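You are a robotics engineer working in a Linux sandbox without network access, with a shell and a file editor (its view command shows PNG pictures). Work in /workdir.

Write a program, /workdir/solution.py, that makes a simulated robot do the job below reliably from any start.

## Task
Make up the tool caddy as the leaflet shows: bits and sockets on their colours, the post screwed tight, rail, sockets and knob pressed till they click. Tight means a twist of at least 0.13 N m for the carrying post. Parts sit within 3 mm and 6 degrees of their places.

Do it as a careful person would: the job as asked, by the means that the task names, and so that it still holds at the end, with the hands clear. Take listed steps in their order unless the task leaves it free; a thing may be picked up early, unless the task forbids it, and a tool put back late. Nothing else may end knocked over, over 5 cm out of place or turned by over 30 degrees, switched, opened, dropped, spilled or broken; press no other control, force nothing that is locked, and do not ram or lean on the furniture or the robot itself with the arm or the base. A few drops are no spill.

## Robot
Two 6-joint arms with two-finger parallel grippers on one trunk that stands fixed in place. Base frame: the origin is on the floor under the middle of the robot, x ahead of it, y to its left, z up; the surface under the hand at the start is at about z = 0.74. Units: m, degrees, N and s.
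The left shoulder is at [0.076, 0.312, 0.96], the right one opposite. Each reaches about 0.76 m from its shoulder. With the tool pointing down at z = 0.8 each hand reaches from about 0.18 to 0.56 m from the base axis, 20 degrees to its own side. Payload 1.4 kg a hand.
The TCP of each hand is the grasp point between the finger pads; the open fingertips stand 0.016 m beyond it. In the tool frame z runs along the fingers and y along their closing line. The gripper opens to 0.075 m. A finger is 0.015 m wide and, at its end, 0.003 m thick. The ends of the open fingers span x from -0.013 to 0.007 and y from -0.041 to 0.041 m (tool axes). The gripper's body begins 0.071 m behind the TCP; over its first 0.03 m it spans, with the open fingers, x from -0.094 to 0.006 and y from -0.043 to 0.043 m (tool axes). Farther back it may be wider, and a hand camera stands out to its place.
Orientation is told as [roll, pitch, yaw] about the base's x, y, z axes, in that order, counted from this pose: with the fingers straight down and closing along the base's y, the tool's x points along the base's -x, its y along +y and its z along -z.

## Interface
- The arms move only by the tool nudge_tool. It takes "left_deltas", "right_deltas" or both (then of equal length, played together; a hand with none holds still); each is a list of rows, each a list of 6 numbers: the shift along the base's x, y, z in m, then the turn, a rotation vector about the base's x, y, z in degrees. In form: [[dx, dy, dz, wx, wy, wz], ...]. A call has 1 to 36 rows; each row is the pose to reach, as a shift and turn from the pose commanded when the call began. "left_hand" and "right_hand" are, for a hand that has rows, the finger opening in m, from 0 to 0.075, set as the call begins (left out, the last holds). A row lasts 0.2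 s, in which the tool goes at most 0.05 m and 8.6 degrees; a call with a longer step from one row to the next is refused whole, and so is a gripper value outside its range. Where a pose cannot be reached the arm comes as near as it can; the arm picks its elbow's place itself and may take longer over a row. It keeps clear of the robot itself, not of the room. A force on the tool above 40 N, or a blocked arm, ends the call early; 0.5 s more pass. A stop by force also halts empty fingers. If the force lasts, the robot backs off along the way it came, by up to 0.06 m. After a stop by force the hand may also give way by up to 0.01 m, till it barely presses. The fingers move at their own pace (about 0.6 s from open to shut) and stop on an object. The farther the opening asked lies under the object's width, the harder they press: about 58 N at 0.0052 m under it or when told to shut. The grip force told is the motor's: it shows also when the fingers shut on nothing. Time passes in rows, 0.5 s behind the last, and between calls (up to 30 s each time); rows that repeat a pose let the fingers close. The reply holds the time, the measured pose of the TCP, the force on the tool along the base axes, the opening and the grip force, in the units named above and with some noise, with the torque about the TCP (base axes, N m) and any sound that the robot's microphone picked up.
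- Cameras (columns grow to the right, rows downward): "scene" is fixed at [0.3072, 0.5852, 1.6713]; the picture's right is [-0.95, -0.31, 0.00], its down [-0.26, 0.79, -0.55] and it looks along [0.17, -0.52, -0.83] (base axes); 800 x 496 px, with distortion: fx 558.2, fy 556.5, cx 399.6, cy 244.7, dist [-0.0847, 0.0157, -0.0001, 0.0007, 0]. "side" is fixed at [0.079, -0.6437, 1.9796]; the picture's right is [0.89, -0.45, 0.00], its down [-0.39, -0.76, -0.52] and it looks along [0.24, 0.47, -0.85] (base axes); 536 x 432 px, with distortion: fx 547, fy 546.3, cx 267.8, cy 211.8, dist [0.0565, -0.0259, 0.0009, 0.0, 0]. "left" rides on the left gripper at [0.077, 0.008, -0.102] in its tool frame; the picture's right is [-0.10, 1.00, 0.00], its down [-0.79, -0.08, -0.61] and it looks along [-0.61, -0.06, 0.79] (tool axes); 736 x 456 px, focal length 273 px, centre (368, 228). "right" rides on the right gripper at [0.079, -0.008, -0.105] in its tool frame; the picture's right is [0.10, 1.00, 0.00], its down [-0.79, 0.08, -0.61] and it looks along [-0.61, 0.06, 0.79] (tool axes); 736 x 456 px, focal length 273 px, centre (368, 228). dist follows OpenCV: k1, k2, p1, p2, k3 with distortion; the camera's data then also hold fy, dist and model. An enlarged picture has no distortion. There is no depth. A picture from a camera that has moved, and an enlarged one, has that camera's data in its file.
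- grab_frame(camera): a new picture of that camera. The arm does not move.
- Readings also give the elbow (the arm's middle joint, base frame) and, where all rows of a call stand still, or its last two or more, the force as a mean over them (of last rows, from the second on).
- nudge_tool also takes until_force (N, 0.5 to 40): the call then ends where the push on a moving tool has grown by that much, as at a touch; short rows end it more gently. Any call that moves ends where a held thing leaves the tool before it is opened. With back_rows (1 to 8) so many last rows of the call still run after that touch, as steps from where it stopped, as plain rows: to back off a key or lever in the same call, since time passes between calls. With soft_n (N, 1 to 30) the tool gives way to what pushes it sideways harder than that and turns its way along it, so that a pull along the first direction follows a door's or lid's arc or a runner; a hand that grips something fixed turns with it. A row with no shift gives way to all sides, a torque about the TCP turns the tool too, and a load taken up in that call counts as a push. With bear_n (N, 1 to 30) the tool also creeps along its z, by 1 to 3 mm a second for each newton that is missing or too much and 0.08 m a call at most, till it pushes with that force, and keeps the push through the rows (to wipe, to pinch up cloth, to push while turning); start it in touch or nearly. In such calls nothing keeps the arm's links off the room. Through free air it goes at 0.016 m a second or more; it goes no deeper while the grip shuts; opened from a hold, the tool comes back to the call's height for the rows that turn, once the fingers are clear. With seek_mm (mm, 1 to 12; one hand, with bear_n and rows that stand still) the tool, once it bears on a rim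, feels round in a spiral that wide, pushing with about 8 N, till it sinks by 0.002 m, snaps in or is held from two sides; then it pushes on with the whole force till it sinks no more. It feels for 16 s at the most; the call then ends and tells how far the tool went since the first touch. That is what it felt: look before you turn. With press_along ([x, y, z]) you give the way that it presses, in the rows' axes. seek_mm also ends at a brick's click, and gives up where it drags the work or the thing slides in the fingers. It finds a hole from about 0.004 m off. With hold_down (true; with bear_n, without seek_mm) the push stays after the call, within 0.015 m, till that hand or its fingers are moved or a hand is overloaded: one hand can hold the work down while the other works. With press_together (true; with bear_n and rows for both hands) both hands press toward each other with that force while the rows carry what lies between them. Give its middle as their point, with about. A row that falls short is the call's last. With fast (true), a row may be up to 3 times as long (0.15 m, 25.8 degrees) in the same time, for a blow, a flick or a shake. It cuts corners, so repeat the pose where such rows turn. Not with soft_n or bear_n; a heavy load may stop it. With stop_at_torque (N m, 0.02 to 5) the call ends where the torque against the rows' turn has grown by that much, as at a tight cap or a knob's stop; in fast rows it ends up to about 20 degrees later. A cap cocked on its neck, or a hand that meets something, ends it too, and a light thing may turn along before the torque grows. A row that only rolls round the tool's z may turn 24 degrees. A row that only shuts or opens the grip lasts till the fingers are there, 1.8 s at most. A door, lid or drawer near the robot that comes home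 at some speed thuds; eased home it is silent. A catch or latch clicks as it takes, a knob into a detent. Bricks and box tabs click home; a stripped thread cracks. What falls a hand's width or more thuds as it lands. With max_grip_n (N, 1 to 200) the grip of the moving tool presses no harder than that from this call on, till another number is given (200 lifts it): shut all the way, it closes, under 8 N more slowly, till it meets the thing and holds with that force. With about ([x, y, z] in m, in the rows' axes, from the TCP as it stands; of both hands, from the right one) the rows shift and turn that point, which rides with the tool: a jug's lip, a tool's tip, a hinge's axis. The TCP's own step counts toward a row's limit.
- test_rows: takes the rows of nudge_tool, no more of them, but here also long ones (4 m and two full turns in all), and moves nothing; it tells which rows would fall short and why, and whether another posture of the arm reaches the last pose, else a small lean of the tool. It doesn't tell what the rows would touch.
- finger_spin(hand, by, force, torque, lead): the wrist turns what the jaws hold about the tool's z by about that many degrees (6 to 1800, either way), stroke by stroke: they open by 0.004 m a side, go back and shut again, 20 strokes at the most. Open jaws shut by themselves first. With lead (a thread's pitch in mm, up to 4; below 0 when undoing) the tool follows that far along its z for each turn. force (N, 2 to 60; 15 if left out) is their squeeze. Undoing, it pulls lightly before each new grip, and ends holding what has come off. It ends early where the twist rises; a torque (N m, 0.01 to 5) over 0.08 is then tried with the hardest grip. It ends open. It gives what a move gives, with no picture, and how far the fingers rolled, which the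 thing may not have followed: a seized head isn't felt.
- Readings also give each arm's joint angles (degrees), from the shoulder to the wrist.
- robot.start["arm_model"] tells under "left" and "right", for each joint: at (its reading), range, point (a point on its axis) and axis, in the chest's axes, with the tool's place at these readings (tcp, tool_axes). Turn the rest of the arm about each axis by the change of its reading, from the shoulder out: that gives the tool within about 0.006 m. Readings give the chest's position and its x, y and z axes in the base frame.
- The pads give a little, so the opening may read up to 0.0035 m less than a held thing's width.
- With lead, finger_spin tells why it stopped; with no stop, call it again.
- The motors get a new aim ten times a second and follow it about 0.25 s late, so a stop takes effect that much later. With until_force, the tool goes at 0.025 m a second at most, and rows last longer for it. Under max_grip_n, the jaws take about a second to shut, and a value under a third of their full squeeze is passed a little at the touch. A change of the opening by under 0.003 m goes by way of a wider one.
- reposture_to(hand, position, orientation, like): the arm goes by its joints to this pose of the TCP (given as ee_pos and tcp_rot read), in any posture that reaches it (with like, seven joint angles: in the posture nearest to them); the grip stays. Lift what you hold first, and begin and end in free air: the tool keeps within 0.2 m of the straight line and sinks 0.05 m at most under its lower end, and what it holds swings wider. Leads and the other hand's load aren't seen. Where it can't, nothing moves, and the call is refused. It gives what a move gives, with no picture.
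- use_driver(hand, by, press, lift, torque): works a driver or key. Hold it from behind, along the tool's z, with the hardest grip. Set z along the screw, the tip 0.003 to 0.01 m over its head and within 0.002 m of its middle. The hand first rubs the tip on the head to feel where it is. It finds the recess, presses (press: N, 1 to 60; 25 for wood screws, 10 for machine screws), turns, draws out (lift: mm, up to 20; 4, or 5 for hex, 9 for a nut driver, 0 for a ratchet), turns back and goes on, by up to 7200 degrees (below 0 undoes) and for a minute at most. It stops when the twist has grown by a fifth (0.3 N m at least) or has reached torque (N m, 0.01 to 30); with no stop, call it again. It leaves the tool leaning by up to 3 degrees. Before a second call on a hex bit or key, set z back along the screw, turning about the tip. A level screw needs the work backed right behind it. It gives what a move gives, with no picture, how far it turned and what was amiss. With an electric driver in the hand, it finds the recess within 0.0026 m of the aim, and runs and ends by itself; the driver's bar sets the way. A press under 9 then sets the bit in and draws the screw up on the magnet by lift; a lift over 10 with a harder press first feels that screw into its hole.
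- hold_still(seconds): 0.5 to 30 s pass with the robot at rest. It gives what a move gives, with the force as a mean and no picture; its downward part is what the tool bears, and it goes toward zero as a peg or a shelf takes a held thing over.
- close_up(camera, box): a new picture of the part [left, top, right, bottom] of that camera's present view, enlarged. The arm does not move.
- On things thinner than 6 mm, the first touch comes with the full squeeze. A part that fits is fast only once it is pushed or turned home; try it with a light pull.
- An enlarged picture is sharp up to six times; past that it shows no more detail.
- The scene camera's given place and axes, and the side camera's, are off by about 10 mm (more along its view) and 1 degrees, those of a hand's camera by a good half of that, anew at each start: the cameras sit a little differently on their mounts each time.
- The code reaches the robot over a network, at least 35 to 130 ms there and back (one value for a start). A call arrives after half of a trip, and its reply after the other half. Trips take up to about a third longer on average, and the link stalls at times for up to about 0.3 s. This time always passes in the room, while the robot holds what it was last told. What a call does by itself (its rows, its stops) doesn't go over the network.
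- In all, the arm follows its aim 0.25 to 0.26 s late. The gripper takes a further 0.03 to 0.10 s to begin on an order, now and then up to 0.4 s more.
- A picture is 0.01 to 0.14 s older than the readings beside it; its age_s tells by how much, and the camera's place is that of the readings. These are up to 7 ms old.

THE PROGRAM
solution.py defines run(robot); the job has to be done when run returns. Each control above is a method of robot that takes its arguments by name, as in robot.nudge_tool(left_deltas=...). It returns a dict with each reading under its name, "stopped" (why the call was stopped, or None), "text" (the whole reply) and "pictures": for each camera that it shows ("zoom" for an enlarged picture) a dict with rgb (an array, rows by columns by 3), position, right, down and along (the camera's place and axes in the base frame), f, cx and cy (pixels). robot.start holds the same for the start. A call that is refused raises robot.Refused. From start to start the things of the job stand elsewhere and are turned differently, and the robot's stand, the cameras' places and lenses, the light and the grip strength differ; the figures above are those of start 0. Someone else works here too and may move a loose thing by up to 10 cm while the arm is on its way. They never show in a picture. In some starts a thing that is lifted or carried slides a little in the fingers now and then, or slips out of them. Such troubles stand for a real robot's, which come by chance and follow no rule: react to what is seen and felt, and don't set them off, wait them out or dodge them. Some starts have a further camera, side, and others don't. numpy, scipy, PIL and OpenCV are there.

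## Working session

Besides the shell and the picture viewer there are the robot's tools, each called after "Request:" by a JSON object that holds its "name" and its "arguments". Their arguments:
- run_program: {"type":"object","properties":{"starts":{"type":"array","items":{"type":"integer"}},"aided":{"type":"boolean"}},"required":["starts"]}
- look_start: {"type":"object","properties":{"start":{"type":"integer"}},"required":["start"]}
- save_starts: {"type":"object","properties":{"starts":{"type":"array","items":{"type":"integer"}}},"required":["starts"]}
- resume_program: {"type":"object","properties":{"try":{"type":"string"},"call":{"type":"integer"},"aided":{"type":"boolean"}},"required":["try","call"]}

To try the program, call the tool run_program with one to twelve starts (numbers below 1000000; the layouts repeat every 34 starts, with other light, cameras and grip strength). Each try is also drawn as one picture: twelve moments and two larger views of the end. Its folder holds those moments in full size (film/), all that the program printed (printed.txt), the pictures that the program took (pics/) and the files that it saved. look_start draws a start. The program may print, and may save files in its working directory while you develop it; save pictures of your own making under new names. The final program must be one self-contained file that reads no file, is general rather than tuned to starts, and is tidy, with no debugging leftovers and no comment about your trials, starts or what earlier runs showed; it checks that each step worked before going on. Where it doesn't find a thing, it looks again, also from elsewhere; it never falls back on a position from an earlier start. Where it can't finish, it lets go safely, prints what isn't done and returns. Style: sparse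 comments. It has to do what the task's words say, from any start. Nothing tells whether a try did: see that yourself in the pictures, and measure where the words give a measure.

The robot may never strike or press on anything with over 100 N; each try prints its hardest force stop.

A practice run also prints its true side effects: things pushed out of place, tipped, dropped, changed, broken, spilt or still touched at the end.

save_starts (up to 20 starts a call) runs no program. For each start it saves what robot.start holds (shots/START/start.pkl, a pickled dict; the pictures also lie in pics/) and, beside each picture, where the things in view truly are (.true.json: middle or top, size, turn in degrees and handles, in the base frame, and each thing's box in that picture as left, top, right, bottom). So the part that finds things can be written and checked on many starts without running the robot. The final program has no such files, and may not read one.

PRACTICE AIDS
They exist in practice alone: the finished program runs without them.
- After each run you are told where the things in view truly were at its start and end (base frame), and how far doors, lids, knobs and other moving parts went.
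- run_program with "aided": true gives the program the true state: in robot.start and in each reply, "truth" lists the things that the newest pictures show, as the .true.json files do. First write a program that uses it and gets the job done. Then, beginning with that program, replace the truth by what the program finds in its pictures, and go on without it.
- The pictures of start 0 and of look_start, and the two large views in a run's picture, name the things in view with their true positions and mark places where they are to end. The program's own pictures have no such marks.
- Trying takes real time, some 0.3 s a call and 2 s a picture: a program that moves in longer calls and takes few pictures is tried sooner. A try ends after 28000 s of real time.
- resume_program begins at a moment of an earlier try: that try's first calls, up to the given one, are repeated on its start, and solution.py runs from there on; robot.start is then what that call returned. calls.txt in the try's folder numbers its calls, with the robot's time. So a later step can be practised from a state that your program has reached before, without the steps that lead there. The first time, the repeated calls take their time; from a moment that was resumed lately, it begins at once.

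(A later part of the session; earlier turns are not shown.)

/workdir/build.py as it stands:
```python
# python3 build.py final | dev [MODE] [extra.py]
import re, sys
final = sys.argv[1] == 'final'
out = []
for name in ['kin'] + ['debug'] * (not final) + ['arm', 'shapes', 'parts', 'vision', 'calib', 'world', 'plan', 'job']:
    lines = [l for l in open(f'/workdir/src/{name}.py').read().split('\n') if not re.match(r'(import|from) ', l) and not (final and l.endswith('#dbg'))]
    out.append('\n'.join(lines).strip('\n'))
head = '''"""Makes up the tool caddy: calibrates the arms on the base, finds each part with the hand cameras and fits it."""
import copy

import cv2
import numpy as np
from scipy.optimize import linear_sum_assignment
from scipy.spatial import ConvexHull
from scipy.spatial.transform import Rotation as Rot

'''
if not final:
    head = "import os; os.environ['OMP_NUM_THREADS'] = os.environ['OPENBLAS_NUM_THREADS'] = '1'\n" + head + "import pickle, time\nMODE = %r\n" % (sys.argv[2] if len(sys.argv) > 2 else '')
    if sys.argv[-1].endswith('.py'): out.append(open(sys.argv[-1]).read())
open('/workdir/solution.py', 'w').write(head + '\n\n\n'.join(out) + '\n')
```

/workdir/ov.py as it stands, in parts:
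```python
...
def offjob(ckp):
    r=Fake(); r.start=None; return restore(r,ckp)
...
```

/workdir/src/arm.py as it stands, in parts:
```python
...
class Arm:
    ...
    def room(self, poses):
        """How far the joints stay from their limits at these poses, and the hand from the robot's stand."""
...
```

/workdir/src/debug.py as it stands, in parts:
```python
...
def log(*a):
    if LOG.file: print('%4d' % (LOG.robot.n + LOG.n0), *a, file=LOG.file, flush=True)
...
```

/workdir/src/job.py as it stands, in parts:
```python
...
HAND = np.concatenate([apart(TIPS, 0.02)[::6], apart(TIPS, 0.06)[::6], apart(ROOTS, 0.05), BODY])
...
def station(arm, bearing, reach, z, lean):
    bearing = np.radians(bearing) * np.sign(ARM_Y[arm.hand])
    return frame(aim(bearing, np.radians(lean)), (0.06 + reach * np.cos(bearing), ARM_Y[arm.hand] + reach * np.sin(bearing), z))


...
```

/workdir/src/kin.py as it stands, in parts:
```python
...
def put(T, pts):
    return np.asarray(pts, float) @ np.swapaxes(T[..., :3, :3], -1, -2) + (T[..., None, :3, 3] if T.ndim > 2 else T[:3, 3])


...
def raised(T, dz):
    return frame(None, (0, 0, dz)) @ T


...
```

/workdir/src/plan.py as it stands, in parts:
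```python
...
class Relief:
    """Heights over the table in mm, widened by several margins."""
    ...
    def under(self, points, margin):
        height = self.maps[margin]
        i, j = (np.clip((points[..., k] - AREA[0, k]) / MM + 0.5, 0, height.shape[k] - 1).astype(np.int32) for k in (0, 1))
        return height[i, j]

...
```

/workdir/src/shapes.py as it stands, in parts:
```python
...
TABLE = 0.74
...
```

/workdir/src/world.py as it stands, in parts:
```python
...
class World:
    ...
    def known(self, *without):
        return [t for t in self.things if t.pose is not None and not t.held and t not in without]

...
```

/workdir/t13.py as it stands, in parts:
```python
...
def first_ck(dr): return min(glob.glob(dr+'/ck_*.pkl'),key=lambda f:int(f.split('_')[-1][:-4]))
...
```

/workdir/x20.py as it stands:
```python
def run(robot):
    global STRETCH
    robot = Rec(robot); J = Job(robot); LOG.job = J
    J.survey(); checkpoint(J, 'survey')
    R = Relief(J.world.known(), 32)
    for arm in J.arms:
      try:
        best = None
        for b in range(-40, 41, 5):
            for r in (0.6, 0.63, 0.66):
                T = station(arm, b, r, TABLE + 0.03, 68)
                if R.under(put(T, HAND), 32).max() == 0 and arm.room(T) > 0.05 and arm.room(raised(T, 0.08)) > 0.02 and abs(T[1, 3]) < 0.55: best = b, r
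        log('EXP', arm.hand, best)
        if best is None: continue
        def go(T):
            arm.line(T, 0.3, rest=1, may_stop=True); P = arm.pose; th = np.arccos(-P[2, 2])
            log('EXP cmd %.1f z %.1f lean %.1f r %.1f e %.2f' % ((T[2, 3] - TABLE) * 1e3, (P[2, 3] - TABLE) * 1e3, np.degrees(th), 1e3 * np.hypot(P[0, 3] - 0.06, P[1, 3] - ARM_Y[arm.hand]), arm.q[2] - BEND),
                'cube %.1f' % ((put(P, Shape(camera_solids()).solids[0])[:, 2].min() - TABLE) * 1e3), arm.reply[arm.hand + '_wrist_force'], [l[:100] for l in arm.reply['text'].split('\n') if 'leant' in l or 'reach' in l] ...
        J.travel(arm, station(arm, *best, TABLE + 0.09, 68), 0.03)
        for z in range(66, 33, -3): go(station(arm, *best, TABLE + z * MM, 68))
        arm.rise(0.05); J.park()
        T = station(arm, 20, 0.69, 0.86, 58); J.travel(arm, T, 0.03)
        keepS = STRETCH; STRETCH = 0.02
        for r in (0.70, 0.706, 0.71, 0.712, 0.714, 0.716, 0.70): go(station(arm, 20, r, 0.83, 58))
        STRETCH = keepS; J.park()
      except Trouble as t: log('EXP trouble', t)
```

Request:
{"name": "run_program", "arguments": {"starts": [102], "aided": true}}

```text
start 102: the program ran to its end; ended at 83 s after 63 calls; force stops 0; side effects: none; picture: runs/030_start102/film.png
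truly, at the start (base frame, m): caddy base middle [0.485, 0.031, 0.757], turned -95.0 degrees; bit holder middle [0.539, 0.317, 0.754], turned 74.0 degrees; red ringed bit middle [0.433, 0.26, 0.769], turned -90.0 degrees; orange ringed bit middle [0.478, 0.296, 0.769], turned -90.0 degrees; yellow ringed bit middle [0.433, 0.368, 0.769], turned -90.0 degrees; green ringed bit middle [0.478, 0.332, 0.769], turned -90.0 degrees; blue ringed bit middle [0.478, 0.26, 0.769], turned -90.0 degrees; purple ringed bit middle [0.433, 0.332, 0.769], turned -90.0 degrees; white ringed bit middle [0.478, 0.368, 0.769], turned -90.0 degrees; black ringed bit middle [0.433, 0.296, 0.769], turned -90.0 degrees; pocket level middle [0.711, 0.359, 0.751], turned 67.0 degrees; bit driver middle [0.47, -0.424, 0.753], turned -94.0 degrees; socket rail middle [0.518, -0.169, 0.753], turned 0.0 degrees; red ringed socket middle [0.466, -0.335, 0.758], turned 93.0 degrees; orange ringed socket middle [0.632, 0.002, 0.754], turned -130.0 degrees; yellow ringed socket middle [0.582, -0.345, 0.758], turned -117.0 degrees
truly, at the end (base frame, m): caddy base middle [0.485, 0.031, 0.757], turned -95.0 degrees; bit holder middle [0.539, 0.317, 0.754], turned 74.0 degrees; red ringed bit middle [0.433, 0.26, 0.769], turned -90.0 degrees; orange ringed bit middle [0.478, 0.296, 0.769], turned -90.0 degrees; yellow ringed bit middle [0.433, 0.368, 0.769], turned -90.0 degrees; green ringed bit middle [0.478, 0.332, 0.769], turned -90.0 degrees; blue ringed bit middle [0.478, 0.26, 0.769], turned -90.0 degrees; purple ringed bit middle [0.433, 0.332, 0.769], turned -90.0 degrees; white ringed bit middle [0.478, 0.368, 0.769], turned -90.0 degrees; black ringed bit middle [0.433, 0.296, 0.769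], turned -90.0 degrees; pocket level middle [0.711, 0.359, 0.751], turned 67.0 degrees; bit driver middle [0.47, -0.424, 0.753], turned -94.0 degrees; socket rail middle [0.518, -0.169, 0.753], turned 0.0 degrees; red ringed socket middle [0.466, -0.335, 0.758], turned 93.0 degrees; orange ringed socket middle [0.632, 0.002, 0.754], turned -130.0 degrees; yellow ringed socket middle [0.582, -0.345, 0.758], turned -117.0 degrees
```

```bash
cd /workdir && grep -h EXP runs/030_*/dbg.txt | cut -c1-190
```

```text
  63 EXP left None
  63 EXP right None
```

```bash
cd /workdir && cat > t16.py <<'E'
from t13 import *
J=offjob(first_ck('runs/030_start102')); R=Relief(J.world.known(),32)
for arm in J.arms:
    for b in range(-40,46,5):
        o=''
        for r in (0.6,0.63,0.66,0.69):
            T=station(arm,b,r,TABLE+0.03,68); o+=' | %.2f %.2f %3d y%.2f'%(arm.room(T),arm.room(raised(T,0.06)),R.under(put(T,HAND[HAND[:,2]>-0.135]),16).max(),T[1,3])
        if b%10==0: print(arm.hand,b,o)
E
python3 t16.py
```

```text
left -40  | 0.73 0.87  33 y-0.09 | 0.84 0.97  33 y-0.10 | 0.80 0.83  33 y-0.12 | 0.54 0.58  33 y-0.14
left -30  | 0.74 0.88  33 y0.00 | 0.84 0.97  33 y-0.01 | 0.79 0.82  33 y-0.03 | 0.53 0.57  33 y-0.04
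left -20  | 0.74 0.88  33 y0.09 | 0.85 0.97  33 y0.08 | 0.78 0.82  33 y0.07 | 0.52 0.56  33 y0.06
left -10  | 0.74 0.88  25 y0.20 | 0.85 0.98  25 y0.19 | 0.78 0.81  13 y0.19 | 0.52 0.56  13 y0.18
left 0  | 0.74 0.88  25 y0.30 | 0.85 0.98  25 y0.30 | 0.78 0.81  21 y0.30 | 0.52 0.56  21 y0.30
left 10  | 0.74 0.88  25 y0.40 | 0.85 0.98  25 y0.41 | 0.78 0.81  25 y0.41 | 0.52 0.56  25 y0.42
left 20  | 0.74 0.88  13 y0.51 | 0.85 0.97  13 y0.52 | 0.78 0.82   0 y0.53 | 0.52 0.56   0 y0.54
left 30  | 0.74 0.88   0 y0.60 | 0.84 0.97   0 y0.61 | 0.79 0.82   0 y0.63 | 0.53 0.57   0 y0.64
left 40  | 0.73 0.87   0 y0.69 | 0.84 0.97   0 y0.70 | 0.79 0.83   0 y0.72 | 0.54 0.58   0 y0.74
right -40  | 0.73 0.87  28 y0.09 | 0.83 0.96  33 y0.10 | 0.84 0.87  33 y0.12 | 0.60 0.63  33 y0.14
right -30  | 0.73 0.87  33 y-0.00 | 0.83 0.96  33 y0.01 | 0.84 0.87  33 y0.03 | 0.59 0.62  33 y0.04
right -20  | 0.73 0.87  33 y-0.09 | 0.84 0.97  33 y-0.08 | 0.83 0.86  33 y-0.07 | 0.58 0.62  33 y-0.06
right -10  | 0.73 0.88 104 y-0.20 | 0.84 0.97 104 y-0.19 | 0.82 0.85 104 y-0.19 | 0.57 0.61 104 y-0.18
right 0  | 0.74 0.88  36 y-0.30 | 0.84 0.97  36 y-0.30 | 0.82 0.85  36 y-0.30 | 0.57 0.60  36 y-0.30
right 10  | 0.74 0.88  36 y-0.40 | 0.84 0.97  36 y-0.41 | 0.82 0.85  36 y-0.41 | 0.56 0.60  36 y-0.42
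right 20  | 0.74 0.88  19 y-0.51 | 0.84 0.97  19 y-0.52 | 0.82 0.85   0 y-0.53 | 0.56 0.60   0 y-0.54
right 30  | 0.74 0.88   0 y-0.60 | 0.84 0.97   0 y-0.61 | 0.82 0.85   0 y-0.63 | 0.56 0.60   0 y-0.64
right 40  | 0.74 0.88   0 y-0.69 | 0.84 0.97   0 y-0.70 | 0.82 0.85   0 y-0.72 | 0.56 0.60   0 y-0.74
```

```bash
cd /workdir && python3 - <<'E'
s=open('x20.py').read()
s=s.replace("        log('EXP', arm.hand, best)","        best = 21, 0.685")
open('x20.py','w').write(s)
E
python3 build.py dev x20.py
```

```text
(no output)
```

Request:
{"name": "run_program", "arguments": {"starts": [102], "aided": true}}

```text
start 102: the program ran to its end; ended at 172 s after 108 calls; force stops 0; side effects: none; picture: runs/031_start102/film.png
truly, at the start (base frame, m): caddy base middle [0.485, 0.031, 0.757], turned -95.0 degrees; bit holder middle [0.539, 0.317, 0.754], turned 74.0 degrees; red ringed bit middle [0.433, 0.26, 0.769], turned -90.0 degrees; orange ringed bit middle [0.478, 0.296, 0.769], turned -90.0 degrees; yellow ringed bit middle [0.433, 0.368, 0.769], turned -90.0 degrees; green ringed bit middle [0.478, 0.332, 0.769], turned -90.0 degrees; blue ringed bit middle [0.478, 0.26, 0.769], turned -90.0 degrees; purple ringed bit middle [0.433, 0.332, 0.769], turned -90.0 degrees; white ringed bit middle [0.478, 0.368, 0.769], turned -90.0 degrees; black ringed bit middle [0.433, 0.296, 0.769], turned -90.0 degrees; pocket level middle [0.711, 0.359, 0.751], turned 67.0 degrees; bit driver middle [0.47, -0.424, 0.753], turned -94.0 degrees; socket rail middle [0.518, -0.169, 0.753], turned 0.0 degrees; red ringed socket middle [0.466, -0.335, 0.758], turned 93.0 degrees; orange ringed socket middle [0.632, 0.002, 0.754], turned -130.0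 degrees; yellow ringed socket middle [0.582, -0.345, 0.758], turned -117.0 degrees
truly, at the end (base frame, m): caddy base middle [0.485, 0.031, 0.757], turned -95.0 degrees; bit holder middle [0.539, 0.317, 0.754], turned 74.0 degrees; red ringed bit middle [0.433, 0.26, 0.769], turned -90.0 degrees; orange ringed bit middle [0.478, 0.296, 0.769], turned -90.0 degrees; yellow ringed bit middle [0.433, 0.368, 0.769], turned -90.0 degrees; green ringed bit middle [0.478, 0.332, 0.769], turned -90.0 degrees; blue ringed bit middle [0.478, 0.26, 0.769], turned -90.0 degrees; purple ringed bit middle [0.433, 0.332, 0.769], turned -90.0 degrees; white ringed bit middle [0.478, 0.368, 0.769], turned -90.0 degrees; black ringed bit middle [0.433, 0.296, 0.769], turned -90.0 degrees; pocket level middle [0.711, 0.359, 0.751], turned 67.0 degrees; bit driver middle [0.47, -0.424, 0.753], turned -94.0 degrees; socket rail middle [0.518, -0.169, 0.753], turned 0.0 degrees; red ringed socket middle [0.466, -0.335, 0.758], turned 93.0 degrees; orange ringed socket middle [0.632, 0.002, 0.754], turned -130.0 degrees; yellow ringed socket middle [0.582, -0.345, 0.758], turned -117.0 degrees
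```

```bash
cd /workdir && grep -h 'EXP\|stop' runs/031_*/dbg.txt | cut -c1-190
```

```text
  64 EXP cmd 66.0 z 68.6 lean 67.8 r 683.4 e 0.89 cube 16.7 [-1.2, -1.2, 0.9] []
  65 EXP cmd 63.0 z 65.6 lean 67.9 r 683.8 e 0.88 cube 13.6 [-1.4, -0.1, 0.4] []
  66 EXP cmd 60.0 z 62.3 lean 67.9 r 684.1 e 0.88 cube 10.4 [-1.0, -0.5, 0.9] []
  67 EXP cmd 57.0 z 59.0 lean 67.9 r 683.9 e 0.88 cube 7.0 [-2.4, -0.7, 0.3] []
  68 EXP cmd 54.0 z 55.1 lean 67.8 r 684.0 e 0.87 cube 3.2 [-5.8, -2.5, 1.6] []
  69 EXP cmd 51.0 z 52.9 lean 67.8 r 684.1 e 0.87 cube 1.1 [-1.4, 0.3, 0.7] []
  70 EXP cmd 48.0 z 50.9 lean 67.9 r 684.1 e 0.87 cube -1.2 [-1.7, 0.5, 1.2] []
  71 EXP cmd 45.0 z 51.5 lean 68.2 r 685.6 e 0.86 cube -1.2 [-1.7, 0.1, 1.5] []
  72 EXP cmd 42.0 z 51.7 lean 68.3 r 686.5 e 0.86 cube -1.4 [-3.8, 0.1, 2.4] []
  73 EXP cmd 39.0 z 52.6 lean 68.7 r 688.0 e 0.85 cube -1.4 [-0.8, -0.4, 3.2] []
  74 EXP cmd 36.0 z 52.6 lean 68.7 r 688.4 e 0.85 cube -1.6 [-3.7, -1.7, 4.9] []
  78 EXP cmd 90.0 z 90.7 lean 56.9 r 696.6 e 0.35 cube 67.4 [-2.8, -0.7, 0.4] []
  79 EXP cmd 90.0 z 74.9 lean 55.7 r 701.0 e 0.12 cube 54.7 [3.9, 0.3, -1.3] []
  80 EXP cmd 90.0 z 110.6 lean 60.1 r 712.9 e 0.07 cube 78.7 [-2.8, -0.2, 1.4] []
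  81 EXP cmd 90.0 z 111.3 lean 60.3 r 713.3 e 0.05 cube 79.1 [-2.0, -0.3, 2.3] []
  82 EXP cmd 90.0 z 101.0 lean 58.8 r 709.9 e 0.05 cube 72.6 [-1.3, 0.8, 2.0] []
  83 EXP cmd 90.0 z 93.0 lean 58.0 r 707.7 e 0.05 cube 67.0 [-2.0, -0.5, -0.6] []
  84 EXP cmd 90.0 z 92.5 lean 58.4 r 701.7 e 0.34 cube 65.2 [7.7, 2.7, -1.8] []
  87 EXP cmd 66.0 z 69.4 lean 68.1 r 685.0 e 0.89 cube 16.8 [-0.5, 1.0, 0.4] []
  88 EXP cmd 63.0 z 66.9 lean 68.1 r 684.9 e 0.89 cube 14.2 [-0.4, 0.1, -0.5] []
  89 EXP cmd 60.0 z 61.8 lean 67.9 r 684.3 e 0.89 cube 9.7 [-1.1, 0.4, 0.1] []
  90 EXP cmd 57.0 z 58.6 lean 67.9 r 684.4 e 0.89 cube 6.5 [-0.5, 0.3, 1.0] []
  91 EXP cmd 54.0 z 55.5 lean 67.8 r 684.0 e 0.89 cube 3.5 [-2.2, 1.1, 1.5] []
  92 EXP cmd 51.0 z 52.8 lean 67.9 r 684.0 e 0.89 cube 0.7 [-0.2, -0.3, 0.3] []
  93 EXP cmd 48.0 z 50.0 lean 67.9 r 684.3 e 0.88 cube -2.1 [-1.5, 1.0, 1.6] []
  94 EXP cmd 45.0 z 50.5 lean 68.2 r 685.6 e 0.88 cube -2.4 [-1.9, 1.4, 1.3] []
  95 EXP cmd 42.0 z 51.7 lean 68.6 r 687.1 e 0.87 cube -2.2 [-1.5, 0.5, 0.3] []
  96 EXP cmd 39.0 z 51.5 lean 68.7 r 687.8 e 0.87 cube -2.7 [-2.4, 1.6, 3.4] []
  97 EXP cmd 36.0 z 51.9 lean 68.9 r 688.6 e 0.86 cube -2.7 [-3.1, 0.6, 4.5] []
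 101 EXP cmd 90.0 z 92.3 lean 57.8 r 698.8 e 0.39 cube 66.7 [-1.2, 0.7, 0.3] []
 102 EXP cmd 90.0 z 94.9 lean 58.4 r 706.6 e 0.24 cube 67.7 [-1.5, 0.7, -0.2] []
 103 EXP cmd 90.0 z 93.0 lean 58.3 r 709.9 e 0.08 cube 66.1 [1.0, -0.7, 0.0] []
 104 EXP cmd 90.0 z 91.3 lean 58.1 r 709.4 e 0.08 cube 64.9 [-0.9, -0.5, 0.8] []
 105 EXP cmd 90.0 z 91.3 lean 58.1 r 709.4 e 0.08 cube 64.9 [-0.5, -0.1, 1.1] []
 106 EXP cmd 90.0 z 91.3 lean 58.1 r 709.4 e 0.08 cube 64.9 [-1.8, 1.2, -0.3] []
 107 EXP cmd 90.0 z 78.6 lean 56.9 r 696.0 e 0.41 cube 55.4 [-4.9, 2.6, -0.7] []
```

```bash
cd /workdir; wc -l src/*.py; cat src/plan.py
```

```text
   163 src/arm.py
   101 src/calib.py
    30 src/debug.py
   638 src/job.py
   136 src/kin.py
   136 src/parts.py
   278 src/plan.py
   131 src/shapes.py
   268 src/vision.py
   344 src/world.py
  2225 total
import cv2
import numpy as np
from scipy.spatial import ConvexHull
from kin import *
from world import *

MARGINS = (2, 4, 8, 16, 32)
LEANS = (-24, -16, -8, 0, 8, 16, 23, 30, 36, 42, 47)
SKEWS = [(0, 0), (0, -12), (0, 12), (0, -22), (0, 22)] + [(s * skew, r * roll) for skew, roll in ((15, 0), (30, 0), (42, 0), (30, 12), (42, 12), (42, 22))
                    for s in (-1, 1) for r in ((-1, 1) if roll else (0,))]
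NO = -1e3


def skin(solids, spacing):
    """Points all over convex solids, about so many mm apart."""
    found = []
    for points in solids:
        for a, b, c in points[ConvexHull(points).simplices]:
            n = int(max(np.linalg.norm(e) for e in (a - b, b - c, c - a)) / (spacing * MM)) + 1
            found += [(i * a + j * b + (n - i - j) * c) / n for i in range(n + 1) for j in range(n + 1 - i)]
    found = np.array(found)
    corners = np.concatenate(solids)
    found = np.concatenate([corners, found])
    return found[np.unique((found / (spacing * MM)).round(), axis=0, return_index=True)[1]]


TIPS = [skin(finger.solids[:2], 3) for finger in FINGERS]
ROOTS = [skin(finger.solids[2:], 10) for finger in FINGERS]
BODY = np.concatenate([skin(PALM.solids, 18), skin(Shape(camera_solids()).solids, 12)])
MOTOR = skin(Shape(motor_solids()).solids, 20)
SIGHT = np.linspace(0.25, 0.9, 8)[:, None] * (0.077, 0, -0.102)


def apart(pair, opening):
    return np.concatenate([points + (0, side * opening / 2, 0) for points, side in zip(pair, (1, -1))])


class Relief:
    """Heights over the table in mm, widened by several margins."""

    def __init__(self, things, widest=16):
        height = np.zeros((np.diff(AREA, axis=0)[0] / MM).astype(int), np.uint8)
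        solids = [put(thing.pose, points) for thing in things for points in thing.shape.solids]
        for points in sorted(solids, key=lambda p: p[:, 2].max()):
            corners = cv2.convexHull(((points[:, 1::-1] - AREA[0, ::-1]) / MM * 8).astype(np.int32))
            cv2.fillConvexPoly(height, corners, int(np.clip((points[:, 2].max() - TABLE) / MM + 0.5, 0, 255)), shift=3)
        self.maps, done = {}, 0.8
        for margin in MARGINS[:MARGINS.index(widest) + 1]:
            size = 2 * int(round(margin - done)) + 1
            self.maps[margin] = height = cv2.dilate(height, cv2.getStructuringElement(cv2.MORPH_ELLIPSE if margin < 32 else cv2.MORPH_RECT, (size, size)))
            done = margin

    def under(self, points, margin):
        height = self.maps[margin]
        i, j = (np.clip((points[..., k] - AREA[0, k]) / MM + 0.5, 0, height.shape[k] - 1).astype(np.int32) for k in (0, 1))
        return height[i, j]

    def gaps(self, poses, points, *margins):
        """For each margin and pose, how far (mm) the lowest of the points stays over the relief."""
        points = put(poses.astype(np.float32), points.astype(np.float32))
        height = (points[..., 2] - TABLE) / MM
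        return [(height - self.under(points, margin)).min(-1) for margin in margins]


def rate(arm, poses, openings, relief):
    """How good each pose of the hand is, for reach and for clearance."""
    shape, poses, openings = poses.shape[:-2], poses.reshape(-1, 4, 4), np.broadcast_to(openings, poses.shape[:-2]).ravel()
    merit, k = np.full(len(poses), NO), np.flatnonzero(poses[:, 2, 2] < -0.6)
    room = np.minimum(arm.room(poses[k]), arm.room(raised(poses[k], 0.06)))
    k, room = k[room > 0.03], room[room > 0.03]
    tilt = np.arccos(np.minimum(-poses[k, 2, 2], 1))
    merit[k] = -2.2 * tilt ** 2 - 4 * np.maximum(0.3 - room, 0) - 0.05 * abs(arm.joints(poses[k])[:, 5])
    for pose in arm.shunned:
        merit[k] -= 1.5 * (np.linalg.norm(poses[k, :2, 3] - pose[:2, 3], axis=1) < 0.02) * ((poses[k, :3, :3] * pose[:3, :3]).sum((1, 2)) > 2.9)
    for opening in np.unique(openings[k]):
        j = k[openings[k] == opening]
        tight, fair, wide = (gap > 0.8 for gap in relief.gaps(poses[j], apart(TIPS, opening), 2, 4, 8))
        merit[j] += np.where(tight, -1.2 * ~fair - 0.4 * ~wide, NO)
        j = j[tight]
        near, far = relief.gaps(poses[j], np.concatenate([apart(ROOTS, opening), BODY]), 8, 16)
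        near = np.minimum(near, relief.gaps(arm.motor(poses[j]), MOTOR, 16)[0])
        merit[j] += np.where(near > 4, -0.8 * (far < 12) - 2.5 * (relief.gaps(poses[j], SIGHT, 8)[0] < -18), NO)
    return np.maximum(merit, NO).reshape(shape)


class Holds:
    """The ways to hold a thing: poses of the hand in the thing's frame, each in several turns about its z."""

    def __init__(self, thing):
        x0, _, z0, _, width0 = thing.grips[0]
        ways = [(*grip, lean, 0) for grip in thing.grips for lean in LEANS]
        if not thing.upright and not thing.turns:
            waist = thing.shape.middle[2] / MM + 2 + 8 * (thing.name == 'post')
            ways += [(0, 0, waist, 0, width0, lean, back) for lean in (40, 46, 52, 90, 128, 134, 140, 180) for back in (3, 7, 11, 13.5, 16)]
        else:
            ways += [(x, y, z0 + dz, heading, width, lean, 11) for x, y, z, heading, width in thing.grips if z == z0 and thing.name != 'base'
                     for dz in (-5, -1.5, 2) for lean in (44, 49, 54) if z0 + dz < thing.brim]
        x, y, z, heading, width, lean, back = np.array(ways).T
        self.poses = frame(aim(np.radians(heading), np.radians(lean)), np.c_[x, y, z] * MM) @ frame(None, back[:, None] * (0, 0, -MM))
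        self.widths = width * MM
        self.costs = abs(x - x0) / 40 + back / 8 + 0.6 * (np.maximum(z - z0, 0) / 8) ** 1.5 + 3 * (width < width0 / 2) * (thing.name != 'base')
        self.spins = frame(rot(2, np.arange(thing.turns or 36) * 2 * np.pi / (thing.turns or 36)))

    def at(self, pose):
        return pose @ self.spins @ self.poses[:, None]

    def rate(self, arms, pose, play, relief):
        """Merits by arm, hold and turn, with the fingers this much wider than the thing."""
        return np.array([rate(arm, self.at(pose), self.widths[:, None] + play, relief) for arm in arms])


def footprint(thing):
    return skin(thing.shape.solids, 8)


def resting_places(world, thing, arms, relief, towards, keep_off=None):
    """Free, level places to put a thing down, handy for one arm or both."""
    xy = cells(0.02).reshape(-1, 2)
    reach = np.array([np.hypot(xy[:, 0] - 0.06, xy[:, 1] - ARM_Y[arm.hand]) for arm in arms])
    good = (xy[:, 0] > 0.235) & (abs(xy[:, 1]) < 0.5) & (reach.min(0) < 0.5) & world.table[::5, ::5].ravel()
    xy, reach = xy[good], reach[:, good]
    places = np.c_[xy, world.floor(np.c_[xy, np.full(len(xy), TABLE)])]
    unhandy = np.maximum(abs(reach - 0.38) - 0.05, 0) * 10
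    detour = np.linalg.norm(xy - towards[:2], axis=1) + np.linalg.norm(xy - thing.middle[:2], axis=1)
    crowding = 0.01 * np.minimum(cv2.blur(relief.maps[16], (90, 90))[::20, ::20].ravel()[good], 30)
    points, found = footprint(thing), []
    rests = list(thing.rests(not thing.upright and not thing.turns))[:2]
    for rest in np.concatenate([r[::max(len(r) * max(thing.turns, 1) // 12, 1)] for r in rests]):
        poses = frame(None, places - put(rest, thing.shape.middle) * (1, 1, 0)) @ rest
        spots = put(poses, points)
        free = (relief.under(spots, 16) == ((places[:, 2:] - TABLE) / MM).round()).all(1) & (places[:, 2] < TABLE + 0.01)
        free &= spots[..., 0].min(1) > 0.2
        if keep_off is not None:
            free &= (keep_off.under(spots, 16) == 0).all(1)
        for cost in (*unhandy, unhandy.max(0)):
            cost = np.where(free, cost + detour + crowding, np.inf)
            for _ in range(1 if thing.turns or len(rests) > 1 else 3):
                if np.isfinite(cost.min()):
                    found.append(poses[cost.argmin()])
                    cost[np.linalg.norm(xy - xy[cost.argmin()], axis=1) < 0.08] = np.inf
    return found


class Step:
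    """One arm takes a thing with the hand at `grasp` and sets it at `target`, holding it as `hold`."""

    def __init__(self, merit, arm, grasp, opening, hold, width, target, final):
        self.merit, self.arm, self.grasp, self.opening = merit, arm, grasp, opening
        self.hold, self.width, self.target, self.final = hold, width, target, final


def pick_options(thing, holds, arms, relief, bare, rough):
    """By arm and hold: the best merit, the hand's pose and its opening. A rough pick turns a bar as the fingers shut."""
    poses, openings, costs = [holds.at(thing.pose)], [holds.widths + 0.016], [0]
    for skew, roll in np.radians(SKEWS[1:]) if rough else [(0, 0)]:
        turned = poses[0].copy()
        turned[..., :3, :3] = rot(2, skew) @ turned[..., :3, :3] @ rot(0, roll)
        opening = holds.widths + (0.008 if not rough else 0.018 + 0.05 * abs(skew))
        turned[..., 2, 3] += abs(np.sin(roll)) * 0.022
        poses.append(turned), openings.append(np.minimum(opening, 0.075)), costs.append(0.3 + 3 * abs(skew) + 5 * abs(roll))
    poses, openings = np.stack(poses, 1), np.stack(openings, 1)
    merit = np.array([rate(arm, poses, openings[..., None], relief) for arm in arms]) - np.array(costs)[:, None]
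    k = np.nonzero(merit.max(0) > NO / 2)
    for width in np.unique(holds.widths[k[0]]):
        j = tuple(index[holds.widths[k[0]] == width] for index in k)
        swept = np.concatenate([apart(TIPS, width + more) for more in (0, 0.009, 0.018)[:2 + rough]])
        merit[(slice(None), *j)] += NO * (bare.gaps(poses[j], swept, 2)[0] < 0.8)
    if rough:
        held = poses[k] @ inv(holds.poses[k[0]])
        held = np.array([flat(*pose[:2, 3], thing.pose[2, 3], yaw_of(pose)) for pose in held]).reshape(-1, 4, 4)
        merit[(slice(None), *k)] -= 4 * (bare.gaps(held, footprint(thing), 4)[0] < -3) * (k[1] > 0)
    merit = merit.reshape(len(arms), len(poses), -1)
    best, index = merit.argmax(-1), np.arange(len(poses))
    return merit.max(-1), poses.reshape(len(poses), -1, 4, 4)[index, best], openings[index, best // len(holds.spins)]


def plan_step(world, thing, arms, keep_off=None):
    """The first step on the best way to bring a part to its seat, or with keep_off just out of the way."""
    relief, bare = Relief(world.known()), Relief(world.known(thing))
    holds, seat = Holds(thing), world.base.pose @ thing.seat
    starts = [pick_options(thing, holds, arms, relief, bare, False)]
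    ends = holds.rate(arms, seat, 0.005, bare) - holds.costs[:, None] if keep_off is None else None

    def step(merit, start, place, pose, final):
        total = start[0] + place.max(-1)
        a, h = np.unravel_index(total.argmax(), total.shape)
        target = pose @ holds.spins[place[a, h].argmax()]
        return Step(merit + total[a, h], arms[a], start[1][a, h], start[2][a, h], holds.poses[h], holds.widths[h], target, final)

    steps = [step(0, starts[0], ends, seat, True)] if keep_off is None else []
    if not steps or steps[0].merit < -3.5:
        if thing.turns and starts[0][0].max() < -2.5:
            starts.append(pick_options(thing, holds, arms, relief, bare, True))
        places = resting_places(world, thing, arms, bare, seat[:3, 3], keep_off)
        merits = np.array([holds.rate(arms, pose, 0.016, bare) - holds.costs[:, None] for pose in places])
        worth = np.zeros(len(places))
        if keep_off is None and places:
            best = merits.max(-1)
            worth = (best + ends.max(-1)).max((1, 2))
            for _ in range(2):
                onward = (best + worth[:, None, None]).max(0) - 2.5
                worth = np.maximum(worth, (best + onward).max((1, 2)))
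        steps += [step(w - 2.5 - 3 * (thing in world.bits), start, merit, pose, False) for start in starts for w, merit, pose in zip(worth, merits, places)]
    best = max(steps, key=lambda s: s.merit, default=None)
    return best if best and best.merit > NO / 2 else None


def plan_place(world, arm, to_seat):
    """Where the thing in the hand can go: to its seat if that is asked, else to a free place, if need be on a slant."""
    thing, hold, width = arm.grasp.thing, arm.grasp.hold, arm.grasp.width
    relief, spins = Relief(world.known()), Holds(thing).spins
    seat = world.base.pose @ thing.seat
    places = np.array(resting_places(world, thing, [arm], relief, seat[:3, 3]) + [thing.origin])
    for final, slant in [(True, 0)] * to_seat + [(False, slant) for slant in (0, 20, -20, 40, -40, 65, -65, 90, -90)]:
        tilt = rot(1, np.radians(slant))
        targets = (seat if final else places[:, None]) @ spins @ frame(tilt, (0, 0, -(thing.shape.ends @ tilt[2]).min()))
        targets = targets.reshape(-1, 4, 4)
        merit = rate(arm, targets @ hold, width + (0.005 if final else 0.016), relief)
        if merit.max() > NO / 2:
            return Step(merit.max(), arm, None, None, hold, width, targets[merit.argmax()], final)
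    return None


def plan_screw(world, arms):
    """A grip on the post from straight above, from which the wrist can turn well both ways."""
    holds, k = Holds(world.post), LEANS.index(0)
    poses, width = holds.at(world.post.pose)[k], holds.widths[k]
    room = np.array([np.min([arm.room(poses @ frame(rot(2, a))) for a in np.radians((-50, -25, 0, 25, 50))], 0) for arm in arms])
    merit = np.array([rate(arm, poses, width + 0.016, Relief(world.known())) for arm in arms]) - 4 * np.maximum(0.3 - room, 0) + NO * (room < 0.03)
    a, spin = np.unravel_index(merit.argmax(), merit.shape)
    return Step(merit.max(), arms[a], poses[spin], width + 0.016, holds.poses[k], width, None, True) if merit.max() > NO / 2 else None


def plan_drag(world, arms):
    """Where to draw the base so that all its seats are in easy reach: (step, parts in the way)."""
    base = world.base
    shifts = np.array([(x, y, 0) for x in np.arange(-0.22, 0.06, 0.01) for y in np.arange(-0.12, 0.125, 0.01)]).round(3)
    poses = frame(None, shifts) @ base.pose

    def reach(points):
        return np.array([np.hypot(points[..., 0] - 0.06, points[..., 1] - ARM_Y[arm.hand]) for arm in arms])

    stud = reach(put(poses, world.post.seat[None, :3, 3])[:, 0]).min(0)
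    cost = 6 * np.linalg.norm(shifts, axis=1) + 100 * np.maximum(stud - 0.462, 0) + 2 * shifts.any(1)
    for part in world.parts:
        far = reach(put(poses, part.seat[None, :3, 3])[:, 0])
        if part in world.bits and part.pose is not None:
            far = np.maximum(far, reach(part.middle)[:, None])
        cost += 60 * np.maximum(far.min(0) - 0.56, 0) ** 2 / 0.1
    rim = skin([np.array([(x, y, z) for x in (-0.125, 0.125) for y in (-0.098, 0.098) for z in (0, MM)])], 8)
    cost += 100 * (put(poses, rim)[..., 0].min(1) < 0.215)
    fixed, whole = Relief(world.known(base, *world.parts)), Relief(world.known(base))
    holds, options = Holds(base), []
    first = holds.rate(arms, base.pose, 0.012, Relief(world.known())).max(-1)
    loose = [part for part in world.known() if part in world.parts and not part.fitted]
    local = [put(inv(base.pose), put(part.pose, footprint(part)))[:, :2] for part in loose]
    for k in np.argsort(cost)[:150]:
        if not shifts[k].any():
            options.append((cost[k], k, []))
            continue
        swept = put(between(base.pose, poses[k], 12), rim)
        if fixed.under(swept, 2).any():
            continue
        cost[k] += 3 * fixed.under(swept, 8).any(1).mean()
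        way = put(inv(base.pose), poses[k, :3, 3])[:2] * np.linspace(0, 1, 12)[:, None, None]
        near = [(abs(p - way) - (0.125, 0.098)).max(-1).min(1) for p in local]
        blocking = [part for part, gap in zip(loose, near) if gap.min() < min(0.012, gap[0] - 0.002)]
        options.append((cost[k] + 1.5 * len(blocking), k, blocking))
    for _, k, blocking in sorted(options, key=lambda o: o[0])[:10]:
        if not shifts[k].any():
            return None, []
        total = first + np.array([np.where(arm.room(holds.at(poses[k])[:, 0]) > 0.05, 0, NO) for arm in arms])
        total -= 8 * abs(np.cross(put(base.pose, holds.poses[:, :3, 3]) - base.pose[:3, 3], shifts[k])[:, 2]) / np.linalg.norm(shifts[k])
        a, h = np.unravel_index(total.argmax(), total.shape)
        if total[a, h] > NO / 2:
            return Step(total[a, h], arms[a], base.pose @ holds.poses[h], holds.widths[h] + 0.012, holds.poses[h], holds.widths[h],
                        poses[k], False), blocking
    return None, []
```

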